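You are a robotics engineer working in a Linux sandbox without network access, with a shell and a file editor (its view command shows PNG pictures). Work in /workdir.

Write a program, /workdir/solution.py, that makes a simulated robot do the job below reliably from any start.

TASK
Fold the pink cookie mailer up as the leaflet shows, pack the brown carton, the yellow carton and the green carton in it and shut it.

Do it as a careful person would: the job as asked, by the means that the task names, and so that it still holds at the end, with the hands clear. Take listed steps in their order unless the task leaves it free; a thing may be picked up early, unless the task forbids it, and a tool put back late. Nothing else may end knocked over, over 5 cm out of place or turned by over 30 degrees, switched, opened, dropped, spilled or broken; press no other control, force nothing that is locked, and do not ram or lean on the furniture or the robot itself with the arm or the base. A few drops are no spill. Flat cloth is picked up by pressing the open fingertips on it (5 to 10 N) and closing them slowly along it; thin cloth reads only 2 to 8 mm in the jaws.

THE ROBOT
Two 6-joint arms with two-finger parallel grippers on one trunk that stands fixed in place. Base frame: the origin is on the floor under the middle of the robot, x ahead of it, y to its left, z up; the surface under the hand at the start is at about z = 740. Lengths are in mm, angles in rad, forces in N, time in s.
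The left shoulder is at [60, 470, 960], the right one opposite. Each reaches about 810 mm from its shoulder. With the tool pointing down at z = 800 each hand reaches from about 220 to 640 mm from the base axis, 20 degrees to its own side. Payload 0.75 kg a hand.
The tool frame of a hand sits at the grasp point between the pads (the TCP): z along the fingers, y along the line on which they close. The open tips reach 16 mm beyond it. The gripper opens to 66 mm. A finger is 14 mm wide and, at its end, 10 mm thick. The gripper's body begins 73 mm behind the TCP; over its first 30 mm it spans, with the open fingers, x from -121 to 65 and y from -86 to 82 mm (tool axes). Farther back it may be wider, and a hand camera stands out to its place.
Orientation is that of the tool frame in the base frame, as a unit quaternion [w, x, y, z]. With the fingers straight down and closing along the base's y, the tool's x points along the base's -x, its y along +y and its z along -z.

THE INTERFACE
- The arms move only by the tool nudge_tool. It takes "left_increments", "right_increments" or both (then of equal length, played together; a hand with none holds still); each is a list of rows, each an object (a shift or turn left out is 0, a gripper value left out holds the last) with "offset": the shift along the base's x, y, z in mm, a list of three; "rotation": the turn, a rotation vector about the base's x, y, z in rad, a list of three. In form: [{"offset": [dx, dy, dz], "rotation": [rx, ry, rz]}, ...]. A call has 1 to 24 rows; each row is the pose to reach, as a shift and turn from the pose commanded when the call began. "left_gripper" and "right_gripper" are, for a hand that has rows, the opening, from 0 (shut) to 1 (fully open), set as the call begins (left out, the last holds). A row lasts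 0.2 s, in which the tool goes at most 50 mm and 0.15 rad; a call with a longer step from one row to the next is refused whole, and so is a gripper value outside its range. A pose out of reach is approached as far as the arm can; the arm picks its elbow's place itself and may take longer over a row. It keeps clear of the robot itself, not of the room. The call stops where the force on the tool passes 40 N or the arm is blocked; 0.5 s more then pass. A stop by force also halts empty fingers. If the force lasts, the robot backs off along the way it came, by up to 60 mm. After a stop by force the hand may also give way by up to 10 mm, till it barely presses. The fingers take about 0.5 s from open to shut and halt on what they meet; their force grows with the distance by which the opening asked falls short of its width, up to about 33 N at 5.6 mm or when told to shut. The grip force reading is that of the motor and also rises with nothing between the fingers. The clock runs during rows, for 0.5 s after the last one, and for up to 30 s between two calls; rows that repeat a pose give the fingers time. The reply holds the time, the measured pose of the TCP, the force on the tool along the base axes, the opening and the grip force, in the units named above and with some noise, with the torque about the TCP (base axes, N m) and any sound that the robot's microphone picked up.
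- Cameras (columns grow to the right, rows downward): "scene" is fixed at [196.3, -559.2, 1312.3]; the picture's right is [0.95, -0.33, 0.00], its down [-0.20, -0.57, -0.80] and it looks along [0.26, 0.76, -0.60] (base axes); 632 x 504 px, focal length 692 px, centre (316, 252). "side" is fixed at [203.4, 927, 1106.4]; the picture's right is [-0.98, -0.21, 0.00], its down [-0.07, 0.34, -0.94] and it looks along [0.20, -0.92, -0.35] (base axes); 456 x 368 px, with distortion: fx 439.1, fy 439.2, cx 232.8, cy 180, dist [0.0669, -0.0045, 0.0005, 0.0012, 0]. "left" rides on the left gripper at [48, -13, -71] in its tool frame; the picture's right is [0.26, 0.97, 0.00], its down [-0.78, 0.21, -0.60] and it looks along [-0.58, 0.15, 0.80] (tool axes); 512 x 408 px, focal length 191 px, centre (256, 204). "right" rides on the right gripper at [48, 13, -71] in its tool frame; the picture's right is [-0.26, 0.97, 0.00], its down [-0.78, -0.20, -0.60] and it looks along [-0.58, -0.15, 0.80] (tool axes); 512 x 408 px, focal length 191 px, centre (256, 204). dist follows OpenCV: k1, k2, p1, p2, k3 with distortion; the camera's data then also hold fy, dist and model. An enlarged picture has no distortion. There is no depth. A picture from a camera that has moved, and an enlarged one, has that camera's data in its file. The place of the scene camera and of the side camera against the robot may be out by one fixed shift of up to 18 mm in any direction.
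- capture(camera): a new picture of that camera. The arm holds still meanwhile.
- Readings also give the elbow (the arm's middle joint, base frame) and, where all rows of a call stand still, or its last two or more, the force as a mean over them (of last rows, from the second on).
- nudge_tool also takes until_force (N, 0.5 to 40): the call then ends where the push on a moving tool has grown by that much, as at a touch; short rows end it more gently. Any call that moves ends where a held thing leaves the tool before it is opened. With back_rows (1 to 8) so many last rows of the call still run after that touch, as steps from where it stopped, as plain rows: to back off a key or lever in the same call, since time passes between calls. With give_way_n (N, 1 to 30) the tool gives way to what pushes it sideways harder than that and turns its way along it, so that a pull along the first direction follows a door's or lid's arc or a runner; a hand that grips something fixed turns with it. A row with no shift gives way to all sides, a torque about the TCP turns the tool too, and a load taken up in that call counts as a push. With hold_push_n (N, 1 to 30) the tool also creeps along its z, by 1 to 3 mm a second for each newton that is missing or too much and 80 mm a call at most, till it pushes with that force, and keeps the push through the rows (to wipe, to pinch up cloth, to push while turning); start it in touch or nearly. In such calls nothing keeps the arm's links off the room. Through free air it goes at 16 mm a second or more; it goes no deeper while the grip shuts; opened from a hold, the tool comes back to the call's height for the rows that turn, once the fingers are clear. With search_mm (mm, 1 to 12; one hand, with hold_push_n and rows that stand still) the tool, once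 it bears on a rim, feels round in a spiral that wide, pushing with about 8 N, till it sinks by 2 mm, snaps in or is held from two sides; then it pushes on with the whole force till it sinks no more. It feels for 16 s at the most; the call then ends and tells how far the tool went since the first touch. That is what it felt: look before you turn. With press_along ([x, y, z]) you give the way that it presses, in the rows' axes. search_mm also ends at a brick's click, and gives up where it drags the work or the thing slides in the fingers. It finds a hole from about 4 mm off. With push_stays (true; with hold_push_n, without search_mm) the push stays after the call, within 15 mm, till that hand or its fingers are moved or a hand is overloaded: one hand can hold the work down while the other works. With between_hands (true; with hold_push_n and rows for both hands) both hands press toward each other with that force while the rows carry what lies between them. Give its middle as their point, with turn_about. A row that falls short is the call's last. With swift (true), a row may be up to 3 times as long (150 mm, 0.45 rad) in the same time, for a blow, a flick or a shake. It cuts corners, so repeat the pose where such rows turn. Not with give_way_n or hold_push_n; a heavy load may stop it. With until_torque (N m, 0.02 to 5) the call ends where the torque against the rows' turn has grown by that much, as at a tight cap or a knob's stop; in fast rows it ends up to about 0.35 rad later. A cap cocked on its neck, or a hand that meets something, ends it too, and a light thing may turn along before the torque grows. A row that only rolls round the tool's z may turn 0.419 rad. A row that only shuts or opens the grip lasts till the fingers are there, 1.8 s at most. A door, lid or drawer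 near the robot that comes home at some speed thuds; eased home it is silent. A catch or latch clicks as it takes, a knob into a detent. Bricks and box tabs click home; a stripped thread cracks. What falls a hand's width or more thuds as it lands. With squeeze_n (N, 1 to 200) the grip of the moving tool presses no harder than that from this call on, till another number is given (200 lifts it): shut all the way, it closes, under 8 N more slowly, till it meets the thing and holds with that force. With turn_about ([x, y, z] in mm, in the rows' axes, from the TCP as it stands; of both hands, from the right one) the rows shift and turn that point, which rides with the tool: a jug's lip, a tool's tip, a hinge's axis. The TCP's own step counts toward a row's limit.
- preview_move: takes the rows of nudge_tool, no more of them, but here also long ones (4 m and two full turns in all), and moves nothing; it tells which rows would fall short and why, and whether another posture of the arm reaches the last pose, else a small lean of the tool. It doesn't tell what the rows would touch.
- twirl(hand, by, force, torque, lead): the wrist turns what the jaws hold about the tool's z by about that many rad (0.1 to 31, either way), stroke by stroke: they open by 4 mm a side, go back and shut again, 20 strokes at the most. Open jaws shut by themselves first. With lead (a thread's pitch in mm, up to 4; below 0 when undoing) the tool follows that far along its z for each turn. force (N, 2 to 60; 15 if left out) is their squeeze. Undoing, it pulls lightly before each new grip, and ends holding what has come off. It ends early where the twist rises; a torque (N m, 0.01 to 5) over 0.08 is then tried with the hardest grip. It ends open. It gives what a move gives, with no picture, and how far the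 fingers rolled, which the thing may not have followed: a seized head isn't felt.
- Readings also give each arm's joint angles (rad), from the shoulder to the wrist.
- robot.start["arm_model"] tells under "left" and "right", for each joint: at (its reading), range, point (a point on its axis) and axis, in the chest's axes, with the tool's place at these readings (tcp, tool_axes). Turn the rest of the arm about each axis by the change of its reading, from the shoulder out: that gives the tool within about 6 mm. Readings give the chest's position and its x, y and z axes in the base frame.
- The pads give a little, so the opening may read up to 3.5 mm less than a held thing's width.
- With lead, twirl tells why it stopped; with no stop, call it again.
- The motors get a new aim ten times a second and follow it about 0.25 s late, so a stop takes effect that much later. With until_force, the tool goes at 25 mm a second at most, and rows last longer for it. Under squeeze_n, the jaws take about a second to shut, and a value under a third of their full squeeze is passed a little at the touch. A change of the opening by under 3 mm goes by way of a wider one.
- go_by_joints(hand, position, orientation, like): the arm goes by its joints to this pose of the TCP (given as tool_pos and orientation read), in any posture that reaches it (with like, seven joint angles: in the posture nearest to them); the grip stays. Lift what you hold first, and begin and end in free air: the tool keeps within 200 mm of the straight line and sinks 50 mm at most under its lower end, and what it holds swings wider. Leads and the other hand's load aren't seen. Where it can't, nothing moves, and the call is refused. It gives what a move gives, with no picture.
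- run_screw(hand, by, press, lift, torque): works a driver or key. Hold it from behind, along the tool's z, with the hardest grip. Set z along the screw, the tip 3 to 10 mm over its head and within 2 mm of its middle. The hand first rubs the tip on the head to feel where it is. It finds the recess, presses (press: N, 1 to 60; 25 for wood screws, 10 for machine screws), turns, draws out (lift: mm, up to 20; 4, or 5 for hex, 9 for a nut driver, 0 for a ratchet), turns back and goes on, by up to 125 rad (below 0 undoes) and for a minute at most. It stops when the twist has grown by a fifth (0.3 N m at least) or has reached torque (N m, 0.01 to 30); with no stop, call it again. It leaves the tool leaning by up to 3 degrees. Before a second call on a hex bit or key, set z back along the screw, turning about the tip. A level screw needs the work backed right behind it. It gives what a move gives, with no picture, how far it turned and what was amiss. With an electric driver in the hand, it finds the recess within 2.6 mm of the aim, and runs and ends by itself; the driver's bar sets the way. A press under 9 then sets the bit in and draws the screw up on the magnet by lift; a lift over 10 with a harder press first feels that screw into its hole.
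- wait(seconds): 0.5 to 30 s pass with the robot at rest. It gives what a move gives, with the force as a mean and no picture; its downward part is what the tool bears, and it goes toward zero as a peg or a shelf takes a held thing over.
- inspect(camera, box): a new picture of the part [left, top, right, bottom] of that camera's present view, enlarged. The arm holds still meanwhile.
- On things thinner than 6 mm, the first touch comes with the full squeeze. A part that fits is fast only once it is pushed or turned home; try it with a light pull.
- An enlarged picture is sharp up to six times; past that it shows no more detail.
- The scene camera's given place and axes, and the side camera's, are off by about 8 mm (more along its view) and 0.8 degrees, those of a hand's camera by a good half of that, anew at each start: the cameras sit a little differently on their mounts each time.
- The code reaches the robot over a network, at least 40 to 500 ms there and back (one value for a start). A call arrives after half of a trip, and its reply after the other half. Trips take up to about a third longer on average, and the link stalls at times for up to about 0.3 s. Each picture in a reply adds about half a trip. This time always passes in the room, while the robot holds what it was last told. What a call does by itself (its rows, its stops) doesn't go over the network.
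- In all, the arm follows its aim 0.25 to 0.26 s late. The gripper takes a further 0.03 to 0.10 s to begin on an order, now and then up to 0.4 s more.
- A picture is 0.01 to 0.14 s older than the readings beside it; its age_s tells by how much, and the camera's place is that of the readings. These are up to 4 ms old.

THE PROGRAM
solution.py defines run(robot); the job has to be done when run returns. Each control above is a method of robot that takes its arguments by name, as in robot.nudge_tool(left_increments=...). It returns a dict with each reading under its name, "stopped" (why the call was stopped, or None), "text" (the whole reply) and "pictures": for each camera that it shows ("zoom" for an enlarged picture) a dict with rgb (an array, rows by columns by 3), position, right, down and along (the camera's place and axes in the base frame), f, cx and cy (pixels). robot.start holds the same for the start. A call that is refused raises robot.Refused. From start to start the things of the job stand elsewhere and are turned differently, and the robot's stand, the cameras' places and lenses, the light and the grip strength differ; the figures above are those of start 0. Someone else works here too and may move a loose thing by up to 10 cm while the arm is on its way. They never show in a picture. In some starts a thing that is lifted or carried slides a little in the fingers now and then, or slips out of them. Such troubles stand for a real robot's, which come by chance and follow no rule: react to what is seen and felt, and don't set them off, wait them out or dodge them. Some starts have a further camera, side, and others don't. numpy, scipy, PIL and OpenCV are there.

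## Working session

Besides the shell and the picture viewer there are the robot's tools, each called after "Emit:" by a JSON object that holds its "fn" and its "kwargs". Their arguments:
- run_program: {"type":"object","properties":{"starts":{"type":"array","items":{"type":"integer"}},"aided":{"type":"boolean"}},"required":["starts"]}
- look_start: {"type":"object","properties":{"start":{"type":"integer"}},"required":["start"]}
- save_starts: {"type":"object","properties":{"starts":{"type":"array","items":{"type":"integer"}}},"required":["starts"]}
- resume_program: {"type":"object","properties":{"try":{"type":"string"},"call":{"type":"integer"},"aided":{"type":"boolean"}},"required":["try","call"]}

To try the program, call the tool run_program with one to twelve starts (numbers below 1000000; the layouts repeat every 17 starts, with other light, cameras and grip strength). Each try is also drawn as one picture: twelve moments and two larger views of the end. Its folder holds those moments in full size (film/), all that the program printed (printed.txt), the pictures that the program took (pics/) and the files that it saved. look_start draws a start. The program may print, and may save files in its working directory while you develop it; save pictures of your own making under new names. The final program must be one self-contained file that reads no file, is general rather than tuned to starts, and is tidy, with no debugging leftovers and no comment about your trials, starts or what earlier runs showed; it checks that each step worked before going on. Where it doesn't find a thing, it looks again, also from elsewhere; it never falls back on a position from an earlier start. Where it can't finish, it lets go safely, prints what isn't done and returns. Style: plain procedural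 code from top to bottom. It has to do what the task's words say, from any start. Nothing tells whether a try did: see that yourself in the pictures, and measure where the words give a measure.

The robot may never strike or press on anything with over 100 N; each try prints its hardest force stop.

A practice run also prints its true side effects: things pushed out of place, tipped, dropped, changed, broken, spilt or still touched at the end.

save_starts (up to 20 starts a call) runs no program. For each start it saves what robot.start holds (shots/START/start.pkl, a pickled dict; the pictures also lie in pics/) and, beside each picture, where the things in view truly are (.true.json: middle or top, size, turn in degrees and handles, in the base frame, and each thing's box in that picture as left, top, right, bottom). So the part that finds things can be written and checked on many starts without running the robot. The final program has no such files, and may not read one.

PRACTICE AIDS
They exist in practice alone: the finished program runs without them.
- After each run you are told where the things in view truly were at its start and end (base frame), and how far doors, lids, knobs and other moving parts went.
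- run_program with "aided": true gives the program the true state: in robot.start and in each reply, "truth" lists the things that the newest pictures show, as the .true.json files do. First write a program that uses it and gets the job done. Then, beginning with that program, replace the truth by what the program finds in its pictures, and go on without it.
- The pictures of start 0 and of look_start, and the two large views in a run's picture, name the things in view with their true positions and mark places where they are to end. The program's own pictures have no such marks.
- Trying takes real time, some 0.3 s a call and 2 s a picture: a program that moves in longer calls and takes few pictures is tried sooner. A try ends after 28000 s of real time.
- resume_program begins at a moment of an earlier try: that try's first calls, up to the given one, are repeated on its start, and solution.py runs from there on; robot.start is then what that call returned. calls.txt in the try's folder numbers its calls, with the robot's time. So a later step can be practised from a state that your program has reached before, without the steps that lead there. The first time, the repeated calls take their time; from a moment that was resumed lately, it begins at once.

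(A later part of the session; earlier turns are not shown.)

```bash
cd /workdir && cat f/p8_run.py f/dev.py f/p7_shut.py
```

```text
# ---------------------------------------------------------------- the job

TRIES = 5


def let_go():
    """Stops pressing, opens the fingers a little, and draws both hands back and up."""
    job.carrying = False
    for hand in HANDS:
        try:
            move(hand, shifted(arms[hand].aim), grip=min(OPEN, width(hand) + 22), squeeze_n=200)
            if arms[hand].aim[0][2] < TABLE + 230:
                move(hand, shifted(arms[hand].aim, back=50), 12)
                move(hand, shifted(arms[hand].aim, v=SIDE[hand] * 60, z=TABLE + 250 - arms[hand].aim[0][2]), 20)
        except Trouble as trouble:
            print(f"the {hand} hand couldn't draw back: {trouble}")


def next_step():
    """The step that is needed next, with its arguments; None once the job is done."""
    if not job.trusted:
        return (calibrate,)
    if job.lowered and tuck_is_in():
        return None if lid_is_shut() else (press_lid,)
    if job.lowered:
        return (lead_tuck_in,) if lid_slope() < 76 else (lower_lid,)
    if all(side_is_shut(hand) for hand in HANDS):
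        for colour in COLOURS:
            if colour not in job.packed:
                return pack, colour
        for hand in HANDS:
            if not (tuck_is_folded() and wing_is_folded(hand)):
                return fold_flaps, hand
        return (lower_lid,)
    if job.angles["back"] < 20 and in_the_way():
        return set_aside, *in_the_way()
    if job.angles["back"] < 20 and distance_from(SCOOPING_PLACE) > (45 if front_is_started() else 25):
        return (slide_blank,)
    if job.angles["back"] < 55:
        return (raise_front_and_back,)
    if job.angles["front"] < 74:
        return (crease_front,)
    for hand in HANDS:
        if not (side_is_shut(hand) or ear_is_in(hand, "back") and ear_is_in(hand, "front")):
            return fold_ears, hand
    return shut_side, "right" if side_is_shut("left") else "left"


def look_after(step):
    if not job.trusted:
        return
    if step not in (calibrate, set_aside):
        look()
    if step is pack:
        find_packed()
    if step in (calibrate, set_aside, slide_blank, pack) or step is shut_side and all(map(side_is_shut, HANDS)):
        find_cartons()


def attempt(step, *arguments):
    """Takes a step, and looks at what it has done."""
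    try:
        step(*arguments)
    except Trouble as trouble:
        print(f"{step.__name__}: {trouble}")
        let_go()
    for tries_left in (2, 1, 0):
        try:
            return look_after(step)
        except Trouble as trouble:
            need(tries_left, trouble)
            let_go()


def run(robot):
    set_up(robot)
    job.carrying, job.lowered, job.cartons, job.packed, job.trusted = False, False, {}, [], []
    set_frame(*HOME)
    job.angles, job.changed = {name: 0.0 for name in PANELS if name != "floor"}, set()
    tries = collections.Counter()
    try:
        for step in iter(next_step, None):
            tries[step] += 1
            need(tries[step] <= TRIES, f"{step[0].__name__} didn't work in {TRIES} tries")
            attempt(*step)
        print("The mailer is folded, packed and shut.")
        swing({hand: parked(hand) for hand in HANDS})
    except Trouble as trouble:
        print("The job isn't done:", trouble)
        let_go()


# ================= DEV =================
MAXTRY, MAXSIDE = 3, 2
import pickle, sys, time, traceback
np.set_printoptions(precision=1, suppress=True, linewidth=200)
D = SimpleNamespace(n=0, T={}, pics=0, looks=[], step='', seen={}, off=None, calls=[], fmax=0, dev=[], cpu=0, t0=time.time())
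TN = {'front': 'front wall', 'back': 'back wall', 'lid': 'lid', 'tuck': 'tuck flap'}
for _h in HANDS:
    TN.update({f'{_h} {a}': f'{_h} {b}' for a, b in (('front ear', 'front ear'), ('back ear', 'back ear'), ('wing', 'lid wing'), ('outer', 'outer wall'), ('top', 'wall top'), ('inner', 'inner wall'))})
def short(k): return ''.join(w[0] for w in k.split()) if ' ' in k else k
def note(reply):
    for x in reply.get('truth') or []: D.T[x['name'].replace('pink cookie mailer ', '')] = dict(x, n=D.pics)
_call = call
def call(control, **arguments):
    D.n += 1
    r = _call(control, **arguments)
    if r.get('pictures'): D.pics += 1; note(r)
    if arguments.get('squeeze_n') == 15 and D.step.startswith('pack'): job.taken = (read_joints('right'), camera_now('right')['position'], camera_axes(camera_now('right')), {k: v.copy() for k, v in job.cartons.items()})
    if 'left_tool_pos' in r:
        f = sys._getframe(1); names = []
        while f and len(names) < 7: names.append(f'{f.f_code.co_name}:{f.f_lineno}'); f = f.f_back
        names = [x for x in names if x.split(':')[0] not in ('send', 'play', 'move', 'move_both', 'set_grip', 'swing', 'move_held', 'attempt', '_attempt', 'run', '_run')]
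        x = ' | '.join(l for l in r['text'].split('\n') if l and not l.startswith(('t:', 'left_', 'right_', 'chest', 'left joints', 'right joints', 'stops so')))
        s = f'{D.n} t{r["t"]:.0f} {"<".join(names[:2])} '
        if hasattr(job, 'origin'):
            for h in HANDS:
                if h + '_increments' in arguments:
                    s += f'{h[0]} tip{where(h)} err{(measured(h)[0] - arms[h].aim[0]) @ job.axes} F{np.array(r[h + "_contact_force"]) @ job.axes} w{width(h)} '
        D.calls.append(s + x[:200])
        if not VISION and names[0].split(':')[0] in ('click_side', 'press_side', 'roll_side', 'roll_side_again') and D.step.startswith('shut_side'):
            h = D.step.split()[1]; w = width(h); n0 = D.pics
            if h + '_increments' in arguments and (arguments.get('squeeze_n') in (15, 3) or names[0][0] == 'p' and arms[h].aim[2][2] < -20 or names[0][0] == 'r' and arms[h].aim[0][2] < 780 and w > 45):
                picture(h); g = lambda k: f'{D.T[k]["now"]:.0f}' if k in D.T and D.T[k]['n'] > n0 else '?'
                D.click = getattr(D, 'click', '') + f' {w:.0f}:{g(h + " wall top")}/{g(h + " inner wall")}' + '!' * ('click' in r['text']) + (f'(b{g("back wall")} f{g("front wall")})' if names[0][0] == 'r' else '')
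                D.calls.append('      ' + D.click[-30:])
        if not VISION and names[0].split(':')[0] in ('right_back_wall',):
            n0 = D.pics; picture('scene'); D.calls.append('      ' + ' '.join(f'{short(k)}={D.T[t]["now"]:.0f}' for k, t in TN.items() if t in D.T and D.T[t]['n'] > n0 and abs(D.T[t]['now']) > 2.5) + f' {true_frame()} z{D.T["pink cookie mailer"]["centre"][2]} {frame()}')
        if r['stopped'] and 'left the tool' not in r['stopped'] or 'out of reach' in x: print('   STOP', s[:60], x[x.find('reach') + 36:][:90] if 'reach' in x else '')
    return r
_picture = picture
def picture(name, points=None):
    v = _picture(name, points)
    if v: v['index'] = D.pics
    return v
def true_xy(c, yaw):
    o, p, a = D.off
    return vec(*(p + rz(a)[:2, :2] @ (vec(*c[:2]) - o)), yaw + a)
def true_frame():
    m = D.T['pink cookie mailer']; p = true_xy(m['centre'], m['yaw'] + 90); p[2] = wrap(p[2]); return p
def record(kind, views, **more):
    D.looks.append(dict(kind=kind, step=D.step, n=D.n, caller=[f.name for f in traceback.extract_stack()[-6:-2]], views=[{k: v for k, v in w.items() if k not in ('rgb', 'pink', 'hidden', 'card', 'coarse', 'tones') and not k.startswith('_')} for w in views],
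        frame=frame(), angles=dict(job.angles), changed=set(job.changed), cartons={k: v.copy() for k, v in job.cartons.items()}, T=dict(D.T), off=D.off,
        hands={h: (*measured(h), width(h), read_joints(h)) for h in HANDS}, **more))
def fresh(name, views): return name in D.T and views and D.T[name]['n'] >= min(v['index'] for v in views)
def state():
    return ' '.join(f'{short(k)}={a:.0f}' for k, a in job.angles.items() if abs(a) > 2.5) + f' {frame()}'
def news():
    old = getattr(D, 'told', {}); new = {k: a for k, a in job.angles.items() if abs(a - old.get(k, 0)) > 3}; D.told = {**old, **new}
    return ' '.join(f'{short(k)}={a:.0f}' for k, a in new.items()) + ' ' + str(frame().round().astype(int))
_track, _search_carton, _best_place, _confirm, _release_carton = track, search_carton, best_place, confirm, release_carton
def track(views):
    record('track', views, quick=False); t0 = time.process_time()
    ok = _track(views); bad = []; D.cpu += time.process_time() - t0
    if fresh('pink cookie mailer', views):
        p = true_frame(); d = frame() - p; D.dev.append(d); d = d - np.median(D.dev, 0); D.calls.append(f'      true {p}')
        if norm(d[:2]) + 2 * abs(d[2]) > 12:
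            bad.append(f'pose {frame()}/{p}')
            if not VISION and norm(d[:2]) + 2 * abs(d[2]) > 20: set_frame(*p); bad.append('FIX')
        for k, t in TN.items():
            if fresh(t, views) and abs(job.angles[k] - D.T[t]['now']) > 9:
                bad.append(f'{short(k)} {job.angles[k]:.0f}/{D.T[t]["now"]:.0f}')
                if not VISION and abs(job.angles[k] - D.T[t]['now']) > 15: job.angles[k] = D.T[t]['now']; bad.append('FIX')
        D.calls.append('      TRUE ' + ' '.join(f'{short(k)}={D.T[t]["now"]:.0f}' for k, t in TN.items() if fresh(t, views) and abs(D.T[t]['now']) > 2.5))
    if bad or not ok: print(f'   {D.n} track {ok}', *bad)
    D.calls.append('      ' + state())
    return ok
def best_place(views, shape):
    if sys._getframe(1).f_code.co_name == 'confirm': record('confirm', views)
    return _best_place(views, shape)
def release_carton(opening, waypoint):
    if opening < 50:
        v = picture('right'); record('held', [v], taken=getattr(job, 'taken', None)); c = D.step.split()[1] + ' carton'
        if fresh(c, [v]):
            t = D.T[c]; q = true_xy(t['centre'], t['yaw'] + 90)
            print(f'   {D.n} held {to_mailer(vec(*q[:2], t["centre"][2]))} tilt {t["tilt"]} tip {where("right")} w{width("right")} slide {D.slide:.0f}')
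    _release_carton(opening, waypoint)
_slide = slide_in_hand
def slide_in_hand(c):
    D.slide = _slide(c); return D.slide
def search_carton(views, c):
    record('cartons', views, colours=[c])
    p = _search_carton(views, c)
    if fresh(c + ' carton', views) and D.off:
        t = D.T[c + ' carton']; q = true_xy(t['centre'], t['yaw'] + 90)
        bad = p is None or norm(p[:2] - q[:2]) > 12 or abs(wrap(p[2] - q[2], 180)) > 10
        if bad or t['tilt'] > 3: print(f'   {D.n} {c} seen {p} true {q} z {t["centre"][2]} tilt {t["tilt"]}')
        if bad and not VISION: return q
    return p
_calibrate = calibrate
def calibrate():
    _calibrate(); m = D.T.get('pink cookie mailer')
    if m: D.off = (vec(*m['centre'][:2]), frame()[:2], wrap(job.yaw - m['yaw'] - 90))
    print('cal', D.n, job.reading['t'], frame(), job.trusted[2:], *(('off', D.off[1] - D.off[0], round(D.off[2], 1)) if m else ()))
def dump():
    pickle.dump(dict(looks=D.looks, arms=arms, cameras={k: {a: b for a, b in v.items() if a != 'rgb'} for k, v in job.cameras.items()}), open('looks.pkl', 'wb')); open('trace.txt', 'w').write('\n'.join(D.calls) + '\n')
_attempt = attempt
def attempt(step, *a):
    D.step = step.__name__ + ''.join(' ' + str(x) for x in a)
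    pickle.dump((dict((k, v) for k, v in vars(job).items() if k not in ('robot', 'reading')), arms, {k: v for k, v in vars(D).items() if k not in ('looks', 'calls', 'resumed')}), open(f'state_{D.n}.pkl', 'wb'))
    if step not in (set_aside, calibrate): print(f'{D.n} t{job.reading["t"]:.0f} {news()} > {D.step.replace("raise_front_and_back", "rfb")}')
    D.calls.append('==== ' + D.step); D.seen[D.step] = D.seen.get(D.step, 0) + 1
    if STOP and D.step.startswith(STOP) or D.seen[D.step] > (MAXSIDE if step is shut_side else MAXTRY): raise SystemExit
    _attempt(step, *a)
    if getattr(D, 'click', ''): print('  ', D.click); D.click = ''
_set_up = set_up
def set_up(robot):
    D.pick = int(abs(robot.start['left_tool_pos'][0] * 10 + robot.start['right_tool_pos'][1] * 10))
    if not RESUME: note(robot.start); _set_up(robot)
    else: job.robot, job.reading = robot, robot.start
    exec(VARY, globals())
_next_step = next_step
def next_step():
    if RESUME and not hasattr(D, 'resumed'):
        j, a, d = pickle.load(open(RESUME, 'rb')); vars(job).update(j); arms.update(a); vars(D).update(d); D.resumed = True; D.pics = 0; D.seen = {}; D.t0 = time.time()
        for t in D.T.values(): t['n'] = -1
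        job.clicks = 0; job.lowered = getattr(job, 'lowered', False); exec(FIXUP, globals())
    return _next_step()
FIXUP = "pass"
VARY = """
pass
"""
_run = run
def run(robot):
    try: _run(robot)
    except SystemExit: pass
    except Exception: print(traceback.format_exc()[-900:])
    print(f'END {D.n} t{job.reading["t"]:.0f} real {time.strftime("%H:%M", time.gmtime(D.t0))}+{time.time() - D.t0:.0f} pics {D.pics} cpu {D.cpu:.0f} | {state() if hasattr(job, "origin") else ""}'); dump()


# ---------------------------------------------------------------- tuck flap, wings and lid

def hold_side(hand, place):
    """Grips a finished side wall and brings the mailer to a place by it."""
    def grasp():
        return spot((-24, SIDE[hand] * 89.7, 38), tool_axes(hand, -8, 0, -180))

    swing({hand: shifted(grasp(), u=-10, v=SIDE[hand] * 70, z=20, back=70)}, {hand: 36})
    move(hand, shifted(grasp(), back=70), free=True)
    confirm(hand)
    move(hand, shifted(grasp(), back=30), 15, free=True)
    settle(hand)
    move(hand, grasp(), 8, free=True)
    move(hand, pressing(grasp(), 8), grip=0)
    need(5 < width(hand) < 12, "the side wall isn't in the fingers")
    if distance_from(place) > 8:
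        carry(hand, place, grasp)
        move(hand, pressing(grasp(), 8))
    look([OTHER[hand]])


def free_side(hand):
    move(hand, shifted(arms[hand].aim), grip=34)
    move(hand, shifted(arms[hand].aim, back=80), 15, free=True)
    move(hand, shifted(arms[hand].aim, v=SIDE[hand] * 70, z=40), free=True)


def lid_frame(back, lid):
    """The middle of the lid's crease, and axes with x out of the lid's outer face and z along the lid."""
    return vec(51.4 + 58 * cos(back), 0, CARD / 2 + 58 * sin(back)), ry(90 - back - lid)


def fold_tuck(hand):
    """Pinches the tuck flap from the side and bends it so that it rests at a good half of square."""
    back, lid, start, top = job.angles["back"], job.angles["lid"], job.angles["tuck"], 102

    def pinch(angle):
        crease, axes = lid_frame(back - (angle - start) / 25, lid - (angle - start) / 12)
        flap = axes @ ry(-angle)
        target = crease + axes @ vec(0, 0, 99.4) + flap @ vec(0, SIDE[hand] * 56, 31)
        return spot(target, flap @ tool_axes(hand, 0, 80, 90))

    swing({hand: shifted(pinch(start), v=SIDE[hand] * 70)}, {hand: 50})
    move(hand, pinch(start), 12, free=True)
    settle(hand)
    set_grip(hand, 0)
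    need(holds_card(hand), "the tuck flap isn't in the fingers")
    move(hand, [pinch(angle) for angle in np.linspace(start, top, 9)], 10)
    dwell(3)
    move(hand, [pinch(angle) for angle in np.linspace(top, 0.56 * top, 5)], 12)
    set_grip(hand, 30)
    move(hand, shifted(arms[hand].aim, v=SIDE[hand] * 70), 14, free=True)
    expect({"tuck": 54})


def fold_wing(hand):
    """Sweeps a wing round with one finger and pinches it nearly flat against the lid."""
    crease, lid = lid_frame(job.angles["back"], job.angles["lid"])
    axes, gap = lid @ tool_axes(hand, 0, 62, 90), 7.5

    def pad(ahead, v, opening=OPEN):
        point = vec(0, -np.sign(axes[0, 1]) * opening / 2, 14)
        return spot(crease + lid @ vec(-ahead, SIDE[hand] * v, 42), axes, point)

    pinched = pad(gap, 52, gap + 1.5)
    swing({hand: shifted(pad(-10, 185), z=90)}, {hand: OPEN})
    move(hand, [pad(-22, 160), pad(-22, 114)], 18, free=True)
    move(hand, [pad(10, 112), pad(25, 103), pad(33, 90), pad(32, 74), pad(23, 54)], 7)
    move(hand, line(pad(23, 54), pinched, count=3), 50, grip=gap + 1.5)
    dwell(3)
    move(hand, line(pinched, pad(33, 60), count=3), 50, grip=OPEN)
    move(hand, [pad(33, 90), pad(30, 170)], 12)
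    expect({hand + " wing": 96})


def tuck_is_folded():
    return job.angles["tuck"] > 42


def wing_is_folded(hand):
    return job.angles[hand + " wing"] > 90


def fold_flaps(hand):
    hold_side(OTHER[hand], HOME if hand == "left" else CLOSING_PLACE)
    if not tuck_is_folded():
        fold_tuck(hand)
        look([hand])
    if not wing_is_folded(hand):
        fold_wing(hand)
    free_side(OTHER[hand])


def lid_slope():
    """The lid's angle over the open top: 0 when shut."""
    return 180 - job.angles["back"] - job.angles["lid"]


def on_lid(slope, back, along):
    """A point of the lid's middle line, and the lid's outward normal."""
    crease = vec(51.4 + 58 * cos(back), 0, 59.3)
    return crease + along * vec(-cos(slope), 0, sin(slope)), vec(sin(slope), 0, cos(slope))


def before_front(hand, gap=0):
    return spot((-63 - gap, SIDE[hand] * 12, 34), rz(SIDE[hand] * 18) @ tool_axes(hand, 0, 62, -90))


def lower_lid():
    """Creases the lid till it stands half open by itself; the left hand keeps the box from sliding."""
    hand, other, low = "right", "left", 33
    start, back = lid_slope(), job.angles["back"]
    axes = rz(22) @ tool_axes(hand, 0, 54, -90)

    def finger(slope, gap=0):
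        point, normal = on_lid(slope, np.interp(slope, (60, max(start, 61)), (90, back)), 78)
        push = 0 if gap else np.interp(slope, (30, 95), (2, 0))
        return spot(point + normal * (CARD / 2 + gap), axes, tip_corner(axes, vec(-1, 0, -1)), -normal * push)

    swing({other: shifted(before_front(other, 8), v=110, z=70), hand: shifted(finger(start, 14), v=-120, z=40)},
          {hand: 0, other: 0})
    move(other, before_front(other, 8), free=True)
    confirm(hand)
    move(other, before_front(other), 8, free=True)
    move(hand, finger(start, 14), 25, free=True)
    move(hand, [finger(slope) for slope in np.linspace(start, low, 9)], 7)
    move(hand, [finger(45), finger(60), finger(80, 14), shifted(finger(80, 14), v=-120, z=40)], 14)
    move(other, [before_front(other, 8), shifted(before_front(other, 8), v=110, z=70)], free=True)
    expect({"lid": 26, "back": 87})
    job.lowered = True


def tuck_is_in():
    return lid_slope() < 35 and job.angles["tuck"] > 75


def lead_tuck_in():
    """One finger on the tuck flap bends it and draws the lid down till the flap is behind the front wall."""
    hand, other, lever = "left", "right", 33
    start, bend, back = lid_slope(), job.angles["tuck"], job.angles["back"]
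    axes, rear_axes = rz(22) @ tool_axes(hand, 0, 63, -90), rz(26) @ tool_axes(other, 0, 53, -90)
    rear_corner = tip_corner(rear_axes, vec(-1, 0, -1))

    def finger(slope, tuck, gap=0):
        crease, _ = on_lid(slope, np.interp(tuck, (bend, bend + 35), (back, 88)), 99.4)
        along, normal = vec(-cos(tuck - slope), 0, -sin(tuck - slope)), vec(-sin(tuck - slope), 0, cos(tuck - slope))
        push = np.clip(tuck - bend, 0, 0.42 * tuck) * 4.4 / lever
        return spot(crease + along * lever + normal * (CARD / 2 + gap), axes, tip_corner(axes, vec(1, 0, -1)),
                    -normal * push)

    def behind(gap):
        return spot((54.5 + gap, -18, 22), rear_axes, rear_corner)

    swing({other: shifted(behind(25), u=-20, v=-140, z=100), hand: shifted(finger(start, bend, 18), v=90, z=40)},
          {hand: 0, other: 0})
    move_both({other: [shifted(behind(25), z=60), behind(25)], hand: finger(start, bend, 18)}, 25, free=True)
    confirm(hand)
    move(other, behind(0), 8, free=True)
    stop = behind(0)
    settle(hand)
    move(hand, finger(start, bend), 6)
    for slope, tuck in (((start + 41) / 2, bend + 2), (41, bend + 5), (39, max(72, bend + 8)), (38, 88), (37, 101),
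                        (29, 101), (22, 100)):
        brace = job.axes @ vec(-max(0, tuck - 60) / 8, 0, 0)
        play({hand: line(arms[hand].aim, finger(slope, tuck), 6), other: [(*stop[:2], brace)]})
        given = where(other, rear_corner)[0] - 54.5
        if tuck > 70 and given > 0:
            set_frame(*to_base((given, 0, 0))[:2], job.yaw)
    last = arms[hand].aim
    play({hand: line(last, shifted(last, u=-17), count=6), other: line(arms[other].aim, stop, count=6)})
    move(hand, shifted(last, u=-25, z=17), 6)
    move_both({other: [behind(12), shifted(behind(12), v=-120, z=70)], hand: shifted(last, u=-20, v=60, z=90)}, 25)
    expect({"lid": 70, "tuck": 90, "back": 88})


def lid_is_shut():
    return lid_slope() < 6 and job.angles["tuck"] > 75


def press_lid():
    hand = "left"
    axes = rz(22) @ tool_axes(hand, 0, 63, -90)

    def finger(z, press=0):
        return spot((-24, 0, z), axes, tip_corner(axes, vec(1, 0, -1)), -press * UP)

    above = 75 + 76 * math.tan(math.radians(np.clip(lid_slope(), 0, 40)))
    swing({hand: shifted(finger(above + 30), v=60)}, {hand: 0})
    move(hand, finger(above), free=True)
    confirm(hand)
    move(hand, [finger(75, 3), finger(60, 4)], 5)
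    move(hand, finger(58, 9), 5)
    move(hand, [finger(68), finger(100)], 5)
    move(hand, shifted(finger(140), v=90), free=True)
    expect({"lid": 91, "tuck": 88, "back": 89})
```

```bash
cd /workdir && cat f/p5_fold.py f/p6_pack.py
```

```text
# ---------------------------------------------------------------- holding and shifting the mailer

HOME = vec(375, 20, 0)
SCOOPING_PLACE = vec(319, 135, 25)
REARING_WAY = (vec(300, 90, 9), vec(292, 28, -14))
WAY_HOME = vec(340, 25, -7)
CLOSING_PLACE = vec(385, 0, -8)


def distance_from(pose):
    """About how far the floor's corners lie from where a pose (x, y, yaw) would have them."""
    return norm(frame()[:2] - pose[:2]) + 2 * abs(wrap(job.yaw - pose[2]))


def holds_card(hand):
    return 1.2 < width(hand) < 4.5


def press_down(hand, u, v, axes, force):
    """Holds flat card down with the shut fingertips."""
    touch = spot((u, v, CARD + 0.6), axes, tip_corner(axes, -UP))
    swing({hand: shifted(touch, z=45)}, {hand: 0})
    confirm(hand)
    move(hand, shifted(touch, z=8), 7, free=True)
    move(hand, [touch, pressing(touch, force)], 3)


def lift_off(hand, height=80):
    touch = shifted(arms[hand].aim)
    move(hand, [touch, shifted(touch, z=10)], 4)
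    move(hand, shifted(touch, v=SIDE[hand] * height / 2, z=height), free=True)


def move_held(hand, waypoints, step, share=0.8):
    """One hand follows waypoints while the other holds the card down and takes up a share of its push."""
    path = through(hand, waypoints, step)
    place, axes, press = arms[OTHER[hand]].aim
    play({hand: path, OTHER[hand]: [(place, axes, press * UP - share * push * vec(1, 1, 0)) for _, _, push in path]})


def seat(hand):
    """Sets the floor on the table by the pinched front wall and notes where the wall is held."""
    move(hand, pressing(arms[hand].aim, 6))
    job.grasp = where(hand)[1:] - (0, CARD / 2)


def carry(hand, goal, grasp):
    """Shifts the mailer to a pose; grasp() gives the waypoint of the hand that holds it."""
    start, waypoints = frame(), []
    for k in (0.25, 0.5, 0.75, 1):
        set_frame(*(start + k * (goal - start)))
        waypoints.append(grasp())
    move(hand, waypoints, 12)


def unpinch(hand, way=60):
    move(hand, shifted(arms[hand].aim), grip=50)
    move(hand, shifted(arms[hand].aim, back=way), free=True)
    move(hand, shifted(arms[hand].aim, v=SIDE[hand] * (130 - way), z=50), free=True)


def pinch_front(hand, v=55, lean=20, height=28):
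    """Takes hold of the upright front wall and brings the mailer home by it; returns the grasp."""
    axes = tool_axes(hand, 0, lean, 90)

    def astride():
        return spot((-53, SIDE[hand] * v, height), axes)

    def grasp():
        return spot((-51.4, job.grasp[0], job.grasp[1] + CARD / 2), axes)

    swing({hand: shifted(astride(), back=60)}, {hand: 50})
    confirm(hand)
    move(hand, astride(), 12, free=True)
    settle(hand)
    move(hand, pressing(astride(), 2), grip=0)
    need(holds_card(hand), "the front wall isn't in the fingers")
    seat(hand)
    carry(hand, HOME, grasp)
    look([OTHER[hand]])
    job.grasp[0] = where(hand)[1]
    return grasp


def slide_blank():
    """Both hands press on the flat blank and slide it to where its front edge can be scooped up."""
    start, press = frame(), 13
    shift = SCOOPING_PLACE - start
    shift[2] = wrap(shift[2])
    shift *= min(1, 65 / max(abs(shift[2]), 1))

    def on_way(point, k):
        x, y, yaw = start + k * shift
        return vec(x, y, TABLE) + rz(yaw) @ point

    def awkwardness(hand, point, axes):
        cost = -0.1 * abs(point[1])
        for k in (0, 0.5, 1):
            place = on_way(point, k) - axes @ tip_corner(axes, -UP)
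            q, bulk = posture(hand, place, axes), hand_points(hand, 0) @ axes.T + place
            cost += 500 if q is None else 300 * max(0, q[1] - 1.05)
            cost += 3 * max(0, 280 - place[0]) + 0.3 * max(0, place[0] - 450)
            cost += 8 * max(0, 12 - gap_to_blocks(bulk, STAND).min()) + 8 * max(0, bulk[:, 0].max() - 570)
        return cost

    points, axes = {}, {}
    for hand in HANDS:
        s = SIDE[hand] * np.sign(cos(start[2] + shift[2] / 2))
        choice = [(vec(u, s * v, CARD + 0.6), tool_axes(hand, *leaning))
                  for leaning in ((0, 18, 0), (15, 18, 0), (0, 22, 90))
                  for u, v in ((25, 180), (25, 125), (78, 112), (160, 105), (80, 60), (150, 60))]
        points[hand], axes[hand] = min(choice, key=lambda way: awkwardness(hand, *way))

    def both(*stages):
        """Each stage: share of the way, height, press, and pull along the way."""
        waypoints = {hand: [] for hand in HANDS}
        for hand, point in points.items():
            way = on_way(point, 1) - on_way(point, 0)
            for k, height, down, pull in stages:
                place = on_way(point, k) + height * UP - axes[hand] @ tip_corner(axes[hand], -UP)
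                waypoints[hand].append((place, axes[hand], pull * way / max(norm(way), 10) - down * UP))
        return waypoints

    swing({hand: path[0] for hand, path in both((0, 70, 0, 0)).items()}, {hand: 0 for hand in HANDS})
    confirm("left")
    move_both(both((0, 8, 0, 0)), 12, free=True)
    move_both(both((0, 0, 0, 0), (0, 0, press, 0)), 3)
    move_both(both(*[(k, 0, press, 0.4 * press) for k in np.linspace(0, 1, 6)]), 9)
    move_both(both((1, 0, press, 0), (1, 0, 0, 0), (1, 10, 0, 0)), 5)
    set_frame(*(start + shift))
    move_both(both((1, 90, 0, 0)), 30, free=True)


# ---------------------------------------------------------------- front wall and back wall

def scoop_front():
    """One pad of the open right hand catches the front wall's edge and lifts it by friction."""
    hand, start = "right", job.angles["front"]
    axes = rz(8) @ tool_axes(hand, -4, 33, -90)
    corner = vec(tip_corner(axes, -UP)[0], -OPEN / 2 * np.sign(axes[0, 1]), 14)
    edge, under = -51.4 - 57.4 * cos(start), np.clip(57.4 * sin(start), 0, 14)
    height = max(57.4 * sin(start) - under, 0)

    def pad(u, z, push=0, lift=0):
        return spot((u, np.interp(u, (-90, -55), (-46, -58)), z), axes, corner, vec(push, 0, lift))

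    swing({hand: pad(-120, 70)}, {hand: OPEN})
    move(hand, pad(edge - 7, height + 7), 7, free=True)
    move(hand, pad(edge - 6, height + 3), 2, free=True)
    settle(hand)
    if start < 4:
        move(hand, [pad(edge - 6, 1), pad(edge - 6, 1, 0, -5)], 2)
        move_held(hand, [pad(edge, 1, 3, -6), pad(edge + 1, 1, 8, -8), pad(edge + 1, 1, 8, -20)], 4)
    else:
        move_held(hand, [pad(edge - 3, height + 2), pad(edge + 1, height + 2, 7, -2)], 4)
    under = max(under - 2, 0)
    move_held(hand, [pad(-51.4 - 56.4 * cos(a), 57.4 * sin(a) - under, np.interp(a, (0, 30, 65), (8, 6.5, 4)),
                         np.interp(a, (0, 20, 65), (1, 2, -2))) for a in np.linspace(start, 65, 14)], 6)
    move_held(hand, [pad(-66, 46 - under / 2, 4, -3), pad(-55, 38, 5, -2), pad(-42, 35, 6, -3)], 6)
    move_held(hand, [pad(-60, 38), pad(-100, 38), pad(-108, 40), pad(-108, 100)], 12)
    expect({"front": 57})


def rearing(angle, pitch, push=0, turn=0):
    """The right hand on the front wall, with the floor reared up about the back crease."""
    floor, wall = ry(angle), ry(pitch)
    target = vec(51.4, 0, CARD / 2) + floor @ vec(-102.8, 0, 0) + wall @ vec(0, *job.grasp)
    return spot(target, wall @ tool_axes("right", 0, 22, -90), force=floor @ vec(push, 0, turn))


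def reared(angle, push, turn=0):
    return rearing(angle, np.interp(angle, (0, 90, 150), (19, 15, 45)), push, turn)


def front_is_started():
    return job.angles["front"] > 33


def raise_front_and_back():
    """Raises the front wall, then creases the back wall by rearing the floor up over it."""
    hand, other = "right", "left"
    flat = job.angles["back"] < 20
    if flat:
        press_down(other, 20, -13, tool_axes(other, 20, 35, 90), 16)
    else:
        press_down(other, 0, 125, tool_axes(other, 0, 12, -160), 16)
    look([hand])
    for _ in range(3):
        if front_is_started() or flat and distance_from(SCOOPING_PLACE) > 40:
            break
        scoop_front()
        look([hand])
    if not front_is_started():
        return lift_off(other)

    job.grasp = vec(-62, 27)
    goal = rearing(0, 0)
    swing({hand: shifted(goal, u=-25, z=60)}, {hand: OPEN})
    move(hand, shifted(goal, u=-25, z=-5), 12, free=True)
    move_held(hand, [shifted(goal, u=-10, z=-5), shifted(goal, u=10), shifted(goal, u=28)], 8)
    move(hand, pressing(goal, 2), 9, grip=0)
    need(holds_card(hand), "the front wall isn't in the fingers")
    lift_off(other)
    swing({other: parked(other)})
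    seat(hand)

    for pose in REARING_WAY:
        carry(hand, pose, lambda: rearing(0, np.interp(job.origin[1], (90, 140), (19, 0))))
    expect({"front": 109})
    look([other])
    job.grasp[0] = where(hand)[1] if abs(where(hand)[1] - job.grasp[0]) > 3 else job.grasp[0]
    need(holds_card(hand), "the front wall has slipped from the fingers")

    upright = [reared(a, np.interp(a, (0, 70, 90), (2, 4, 17)), min(3.5, a / 12)) for a in range(6, 91, 6)]
    if flat:
        press_down(other, 96, 72, tool_axes(other, 14, 25, 0), 18)
        move_held(hand, upright, 8, share=0)
        lift_off(other, 20)
        move(other, spot((130, 220, 120), tool_axes(other, 0, 15, 0)), free=True)
    else:
        move(hand, upright, 8)
    move(hand, [reared(a, np.interp(a, (90, 110, 150), (17, 12, 5)), 4.5) for a in np.linspace(96, 145, 10)], 8)
    dwell(5)
    move(hand, [reared(a, np.interp(a, (70, 90, 110, 150), (0, 6, 8, 5))) for a in np.linspace(145, 50, 14)], 12)
    carry(hand, WAY_HOME, lambda: rearing(45, 10))
    move(hand, [rearing(a, a / 5) for a in (35, 20, 10, 0)], 12)
    carry(hand, HOME, lambda: rearing(0, 0))
    unpinch(hand)
    expect({"front": 37, "back": 72})


def crease_front():
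    """Bends the front wall far over, so that it springs back to upright."""
    hand, other, top = "right", "left", 158
    if job.angles["front"] > 62 and distance_from(HOME) > 30:
        pinch_front(hand)
        unpinch(hand)
    press_down(other, 0, 125, tool_axes(other, 0, 12, -160), 18)

    def pad(angle, radius, push):
        target = (-51.4 - radius * cos(angle) - 8 * sin(angle) ** 2, -30, 1.3 + radius * sin(angle) - 2 * cos(angle))
        axes = tool_axes(hand, np.interp(angle, (70, top), (0, -8)), 10, -165)
        return spot(target, axes, force=max(push, 0) * vec(sin(angle), 0, cos(angle)))

    def at_edge(angle):
        target = (-59.4 - 57.4 * cos(angle), -30, max(57.4 * sin(angle) - 19, 7))
        return spot(target, tool_axes(hand, 0, 10, -165))

    start = min(job.angles["front"], 50)
    swing({hand: shifted(at_edge(start), u=-10, z=70)}, {hand: 0})
    move(hand, shifted(at_edge(start), u=-10), 12, free=True)
    move_held(hand, [at_edge(a) for a in np.linspace(start, 58, 5)]
              + [pad(a, np.interp(a, (40, 70, 110, top), (45, 36, 42, 46)), (a - 60) / 13)
                 for a in np.linspace(51, top, 14)], 8)
    dwell(10)
    move_held(hand, [pad(a, 48, (a - 85) / 9.3) for a in np.linspace(top, 70, 6)], 12)
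    move(hand, shifted(arms[hand].aim, z=60), free=True)
    lift_off(other, 70)
    expect({"front": 88})


# ---------------------------------------------------------------- ears and side walls

def fold_ear(hand, wall):
    """The shut fingers sweep an ear far in, so that it springs back to square."""
    s, k = SIDE[hand], 1 if wall == "back" else -1
    sweep = []
    for angle in np.linspace(-35, 145, 13):
        if wall == "back":
            tilt = job.angles["back"] + np.interp(angle, (0, 40, 90, 145), (0, 6, 0, -12))
            height = np.interp(angle, (0, 50), (30, 17))
            axes = tool_axes(hand, np.interp(angle, (0, 60), (10, -5)), 50, -70)
        else:
            tilt, height, axes = 88, 20, tool_axes(hand, 0, 20, -165)
        up, inward, outward = vec(k * cos(tilt), 0, sin(tilt)), vec(-k * sin(tilt), 0, cos(tilt)), vec(0, s, 0)
        along = outward * cos(angle) + inward * sin(angle)
        onward = inward * cos(angle) - outward * sin(angle)
        target = vec(k * 51.4, s * 90, 1.3) + up * height + along * np.interp(angle, (25, 60), (35, 31)) - 11 * onward
        sweep.append(spot(target, axes, force=onward * np.clip(angle / 50, 0, 3)))
    swing({hand: shifted(sweep[0], v=s * 60, z=70)}, {hand: 0})
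    move(hand, [shifted(sweep[0], v=s * 25, z=20), sweep[0]], 15, free=True)
    move(hand, sweep, 9)
    dwell(4)
    back = [shifted(waypoint) for waypoint in sweep[-2:5:-2]]
    move(hand, back + [shifted(sweep[6], v=s * 45, z=25), shifted(sweep[6], v=s * 70, z=70)], 14)
    expect({f"{hand} {wall} ear": 84})


def ear_is_in(hand, wall):
    return job.angles[f"{hand} {wall} ear"] > 60


def fold_ears(hand):
    pinch_front(OTHER[hand])
    for wall in ("back", "front"):
        if not ear_is_in(hand, wall):
            fold_ear(hand, wall)
    unpinch(OTHER[hand])


def at_side(hand, v, z, lean=0, back=-12, u=0, press=0):
    """The fingers beside or astride a side wall, v from the middle."""
    axes = tool_axes(hand, back, lean, 2 * lean - 180)
    return spot((u, SIDE[hand] * v, z), axes, force=-press * UP)


def rolling(hand, v, z, lean=0):
    pitch = -12 * (1 - lean / 45)
    return at_side(hand, v, z, lean, pitch, 2 + pitch * 0.7 * min(z, 60) / 60)


def raising(hand, angle, radius, lean):
    return rolling(hand, 93 + radius * cos(angle), 1 + radius * sin(angle), lean)


def tipped(waypoint, angle, v):
    """A waypoint turned about a line on the table that runs along u."""
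    turn, pivot = job.axes @ rx(angle) @ job.axes.T, to_base((0, v, 0))
    return pivot + turn @ (waypoint[0] - pivot), turn @ waypoint[1], ZERO


def on_upright_lid(hand, back, lid, force=ZERO):
    """The fingers on both faces of the lid, reaching in over its wing."""
    crease, axes = lid_frame(back, lid)
    return spot(crease + axes @ vec(0, *job.grasp), axes @ tool_axes(hand, 0, 78, -90), force=force)


def pinch_lid(hand):
    """Takes hold of the foot of the lid; returns the grasp."""
    back, lid = job.angles["back"], job.angles["lid"]
    job.grasp = vec(SIDE[hand] * 62, 24)
    grasp = on_upright_lid(hand, back, lid)
    swing({hand: shifted(grasp, z=45, back=110)}, {hand: 50})
    move(hand, shifted(grasp, back=85), free=True)
    confirm(hand)
    move(hand, grasp, 12, free=True)
    settle(hand)
    move(hand, pressing(grasp, 2), grip=0)
    need(holds_card(hand), "the lid isn't in the fingers")
    move(hand, pressing(grasp, 5))
    crease, axes = lid_frame(back, lid)
    job.grasp = ((where(hand) - crease) @ axes)[1:]
    look([OTHER[hand]])
    job.grasp[0] = where(hand)[1]
    return on_upright_lid(hand, job.angles["back"], job.angles["lid"])


def right_back_wall(hand):
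    """Pushes the back wall forward till its ears stand on the floor, and from there a little back."""
    back, lid = job.angles["back"], job.angles["lid"]
    stop = on_upright_lid(hand, 92, -4, vec(-5, 0, -14))
    move(hand, on_upright_lid(hand, back, lid, vec(-14 * cos(back), 0, -14)), 3)
    move(hand, [on_upright_lid(hand, 90, max(lid, 0), vec(-3, 0, -14)), stop], 3)
    set_frame(*(job.origin + to_base(where(hand)) - stop[0] - stop[1] @ TIP)[:2], job.yaw)
    upright = where(hand)[0] + 4
    for _ in range(7):
        miss = upright - where(hand)[0]
        if abs(miss) < 1.2:
            break
        move(hand, (shifted(arms[hand].aim, u=np.clip(miss, -3, 3))[0], *stop[1:]))
    expect({"back": 88, "lid": 0})


def tip_over(hand, grasp, pivot, tip):
    """Gets a finger under the side panel while the other hand tips the mailer."""
    s, other = SIDE[hand], OTHER[hand]
    tipping = [tipped(grasp, s * angle, -s * pivot) for angle in np.linspace(0, tip, 9)]
    swing({hand: rolling(hand, 265, 90, 45)}, {hand: 0})
    move(other, tipping[::4], 10)
    move(hand, [rolling(hand, 240, 48, 45), rolling(hand, 192, 30, 45)], 15, free=True)
    play({hand: line(arms[hand].aim, raising(hand, 22, 90, 45), count=8), other: tipping[-2::-1]})


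def roll_side(hand):
    """Raises the side panel and rolls it over, ending astride it."""
    move(hand, [raising(hand, *way) for way in ((40, 88, 45), (55, 88, 45), (70, 88, 30), (85, 88, 12), (95, 86, 0))], 8)
    move(hand, line(rolling(hand, 86, 87), rolling(hand, 112, 87), count=3), 50, grip=52)
    move(hand, [rolling(hand, v, z) for v, z in ((95, 86), (82, 76), (74, 60), (74, 18))], 8)


def roll_side_again(hand):
    """Takes a side panel that has sprung back between the open fingers, and brings it upright."""
    def astride(angle, gap=0):
        lean, pad = np.interp(angle, (60, 90), (30, 10)), gap - 20.6
        v = 93.2 + 58 * cos(angle) - 12 * sin(lean) + pad * cos(lean)
        z = 1.4 + 58 * sin(angle) - 12 * cos(lean) - pad * sin(lean)
        return spot((-6, SIDE[hand] * v, z), tool_axes(hand, lean / 5 - 12, lean, 0.8 * lean - 180))

    start = min(job.angles[hand + " outer"], 60)
    swing({hand: shifted(astride(start, 6), back=70)}, {hand: 44})
    move(hand, astride(start, 6), 12, free=True)
    move(hand, [astride(angle) for angle in np.linspace(start, 90, 6)], 6)
    move(hand, line(arms[hand].aim, rolling(hand, 73, 50), count=3), 50, grip=52)
    move(hand, [rolling(hand, 74, 40), rolling(hand, 74, 18)], 6)


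def click_side(hand):
    """Squeezes the inner wall against the outer one and strokes its tab down into the slot."""
    clicks = job.clicks
    expect({f"{hand} outer": 90, f"{hand} top": 90, f"{hand} inner": 90,
            f"{hand} front ear": 90, f"{hand} back ear": 90})
    for _ in range(2):
        for opening, v, z in ((36, 80, 20), (22, 85, 23), (0, 89, 26)):
            move(hand, at_side(hand, v, z), 3, grip=opening, squeeze_n=200)
        move(hand, at_side(hand, 89, 26, press=15), 3)
        for squeeze, z in ((15, 24), (11, 21), (7, 18)):
            set_grip(hand, 0, squeeze_n=squeeze)
            move(hand, at_side(hand, 89, z, press=15), 2)
        move(hand, at_side(hand, 87, 18), grip=34, squeeze_n=200)
        if job.clicks > clicks:
            break
    move(hand, at_side(hand, 89, 100, u=-10), free=True)


def press_side(hand):
    """Presses on the wall's top, which drives the tab all the way home."""
    top = at_side(hand, 88, 62, u=-3)
    move(hand, shifted(top, z=18), grip=0, free=True)
    move(hand, [shifted(top, z=4), top, pressing(top, 12)], 4)
    move(hand, pressing(top, 22), 4)
    move(hand, [shifted(top, z=1), shifted(top, z=40)], 10)
    move(hand, shifted(top, v=SIDE[hand] * 90, z=80), free=True)


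def side_is_shut(hand):
    """A side wall whose tab doesn't hold springs far out."""
    return job.angles[hand + " outer"] > 78


def shut_side(hand):
    """Rolls a side wall in; till the first one is in, the back wall has to be held upright for it."""
    other = OTHER[hand]
    first = not side_is_shut(other)
    sprung = job.angles[hand + " outer"] > 35 and job.angles[hand + " top"] + job.angles[hand + " inner"] > 55
    if first and distance_from(HOME) > 30:
        pinch_front(other)
        unpinch(other)
    grasp = pinch_lid(other) if first else pinch_front(other, 40, 27, 35)()
    if not sprung:
        tip_over(hand, grasp, *((213, 10) if first else (93, 15)))
    if first:
        right_back_wall(other)
    if sprung:
        roll_side_again(hand)
    else:
        roll_side(hand)
    click_side(hand)
    press_side(hand)
    unpinch(other, 90 if first else 60)


# ---------------------------------------------------------------- the cartons

SLOTS = {"brown": 45, "yellow": -45, "green": 0}
PACKING_PITCH = -18
GRASP_HEIGHT = 15
GRASP_OPENING = 56
ROW = (290, 380, 470, 560)
HAND_LANE = vec((345, -100), (545, -100), (545, -205), (345, -205))


def work_area():
    """For each cell of the table's grid, its distance from where the mailer and the low hands will pass."""
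    grid = table_grid(5)
    free = np.ones(grid.shape[:2], np.uint8)
    outlines = [HAND_LANE]
    stops = [frame(), SCOOPING_PLACE, *REARING_WAY, WAY_HOME, HOME]
    for leg, (start, end) in enumerate(zip(stops, stops[1:])):
        for x, y, yaw in np.linspace(start, start + np.r_[end[:2] - start[:2], wrap(end[2] - start[2])], 12):
            outlines += [np.array(panel[3]) @ rz(yaw)[:2, :2].T + (x, y) for name, panel in PANELS.items()
                         if leg < 3 or name.split()[-1] in ("floor", "outer", "top", "inner")]
    for outline in outlines:
        cv2.fillPoly(free, [np.round((outline - grid[0, 0, :2]) / 5).astype(np.int32)], 0)
    return 5 * cv2.distanceTransform(free, cv2.DIST_L2, 5)


def gap_to(area, pose):
    columns, rows = np.round((carton_points(pose)[:, :2] - table_grid(5)[0, 0, :2]) / 5).astype(int).T
    return area[rows, columns].min()


def in_the_way():
    area = work_area()
    return sorted((c for c in COLOURS if gap_to(area, job.cartons[c]) < 14), key=lambda c: job.cartons[c][1])


def obstacles_for(colour):
    return np.vstack([mailer_points()] + [carton_points(job.cartons[c]) for c in COLOURS if c != colour])


def over_carton(pose, turn, pitch, lean=0):
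    axes = rz(pose[2] + turn) @ rx(lean) @ tool_axes("right", pitch, 0, -180)
    return vec(*pose[:2], TABLE + GRASP_HEIGHT) - axes @ TIP, axes, ZERO


def best_grasp(pose, obstacles, pitches, leans=(0,)):
    """The (turn, pitch, lean) that suits best to take a carton at a pose; None if none does."""
    found = []
    for turn, pitch, lean in itertools.product((0, 180), pitches, leans):
        grasp = over_carton(pose, turn, pitch, lean)
        postures = [posture("right", *w[:2]) for w in (grasp, shifted(grasp, z=70), shifted(grasp, z=25, back=110))]
        if all(q is not None and q[1] < 1.16 and q[4] > 0.3 and abs(q[5]) < 2.9 for q in postures):
            gap = min(room("right", shifted(grasp, back=back), GRASP_OPENING, obstacles) for back in (0, 25, 110))
            strain = max(0, 0.6 - min(q[4] for q in postures)) + max(0, max(q[2] for q in postures) - 2.6)
            if gap > 3:
                found.append((abs(lean) + abs(pitch) / 4 + 40 * strain - min(gap, 20), (turn, pitch, lean)))
    return min(found)[1] if found else None


def take_carton(colour, way):
    """Picks a carton up in one of the ways that best_grasp tells."""
    hand, grasp = "right", over_carton(job.cartons[colour], *way)
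    swing({hand: shifted(grasp, z=25, back=110), "left": parked("left")}, {hand: OPEN})
    move(hand, shifted(grasp, back=110), free=True)
    grasp = over_carton(look_at_carton(colour), *way)
    move(hand, shifted(grasp, back=25), 20, grip=GRASP_OPENING, free=True)
    settle(hand)
    move(hand, grasp, 8)
    need(norm(measured(hand)[0] - grasp[0]) < 7, f"a finger has met the {colour} carton")
    set_grip(hand, 0, squeeze_n=15)
    set_grip(hand, 0)
    need(23 < width(hand) < 44, f"the {colour} carton isn't in the fingers")
    job.carrying = True
    move(hand, shifted(grasp, z=70), 20)


def release_carton(opening, waypoint):
    need(width("right") > 23, "the carton has slipped from the fingers")
    job.carrying = False
    move("right", waypoint, grip=opening, squeeze_n=200)


def free_spot(colour, pitch):
    """A pose out of the way at which a carton can be set down and later be taken for packing."""
    obstacles, now, area = obstacles_for(colour), job.cartons[colour], work_area()
    others = np.vstack([carton_points(job.cartons[c]) for c in COLOURS if c != colour])[:, :2]
    spots = [vec(x, y, 0) for x in range(290, 575, 10) for y in range(-250, -150, 10)]
    for pose in sorted(spots, key=lambda pose: norm(pose[:2] - now[:2]) / 4 + pose[1] + 150 * (pose[0] not in ROW)):
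        beside = (np.abs(others - pose[:2]) - (CARTON[:2] / 2 + (14, 34))).max(1).min()
        if beside > 0 and gap_to(area, pose) > 19 and best_grasp(pose, obstacles, [PACKING_PITCH]):
            way = best_grasp(pose, obstacles, [pitch])
            if way:
                return over_carton(pose, *way), pose
    return None


def set_aside(*colours):
    """Moves the first of these cartons for which there is a grasp and a free spot."""
    for colour in colours:
        way = best_grasp(job.cartons[colour], obstacles_for(colour), (0, -18, 18, -30, 30), (0, -8, 8, -15, 15))
        found = way and free_spot(colour, way[1])
        if found:
            break
    need(found, "there is no way to set a carton aside")
    take_carton(colour, way)
    down, job.cartons[colour] = found
    swing({"right": shifted(down, z=70)})
    move("right", shifted(down, z=12), 15, free=True)
    move("right", shifted(down, z=1), 5)
    release_carton(GRASP_OPENING, shifted(down, z=1))
    move("right", [shifted(down, back=45), shifted(down, back=45, z=90)], 25, free=True)


def pack(colour):
    hand, slot = "right", SLOTS[colour]
    way = best_grasp(job.cartons[colour], obstacles_for(colour), [PACKING_PITCH])
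    if not way:
        return set_aside(colour)

    def over(u, v, z):
        return spot((u, v, z), tool_axes(hand, PACKING_PITCH, 0, -180))

    q = posture(hand, *over(4, slot, 28)[:2])
    if q is None or q[1] > 1.18:
        hold_side("left", CLOSING_PLACE)
        return free_side("left")
    take_carton(colour, way)
    place, axes, _ = arms[hand].aim
    move(hand, (vec(place[0], min(place[1], job.origin[1] - 280), TABLE + 100), axes, ZERO), 25)
    swing({hand: over(4, -280, 105)})
    move(hand, over(4, slot, 100), 25)
    look(["left"])
    u, depth = np.clip(3 - slide_in_hand(colour), -12, 9), 28 if slot else 32
    move(hand, over(u, slot, 84), 10, free=True)
    settle(hand)
    for v in [slot] if slot else [0, -4, 4, -8, 8, 0]:
        move(hand, [over(u, v, 54), over(u, v, depth)], 8)
        if where(hand)[2] < 40:
            break
        move(hand, over(u, v, 54), 8)
    v -= 3 * np.sign(slot)
    release_carton(45, over(u, v, depth))
    move(hand, over(u, v, 70), 10)
    move(hand, [over(4, v, 115), over(4, -200, 150)], 25, free=True)
```

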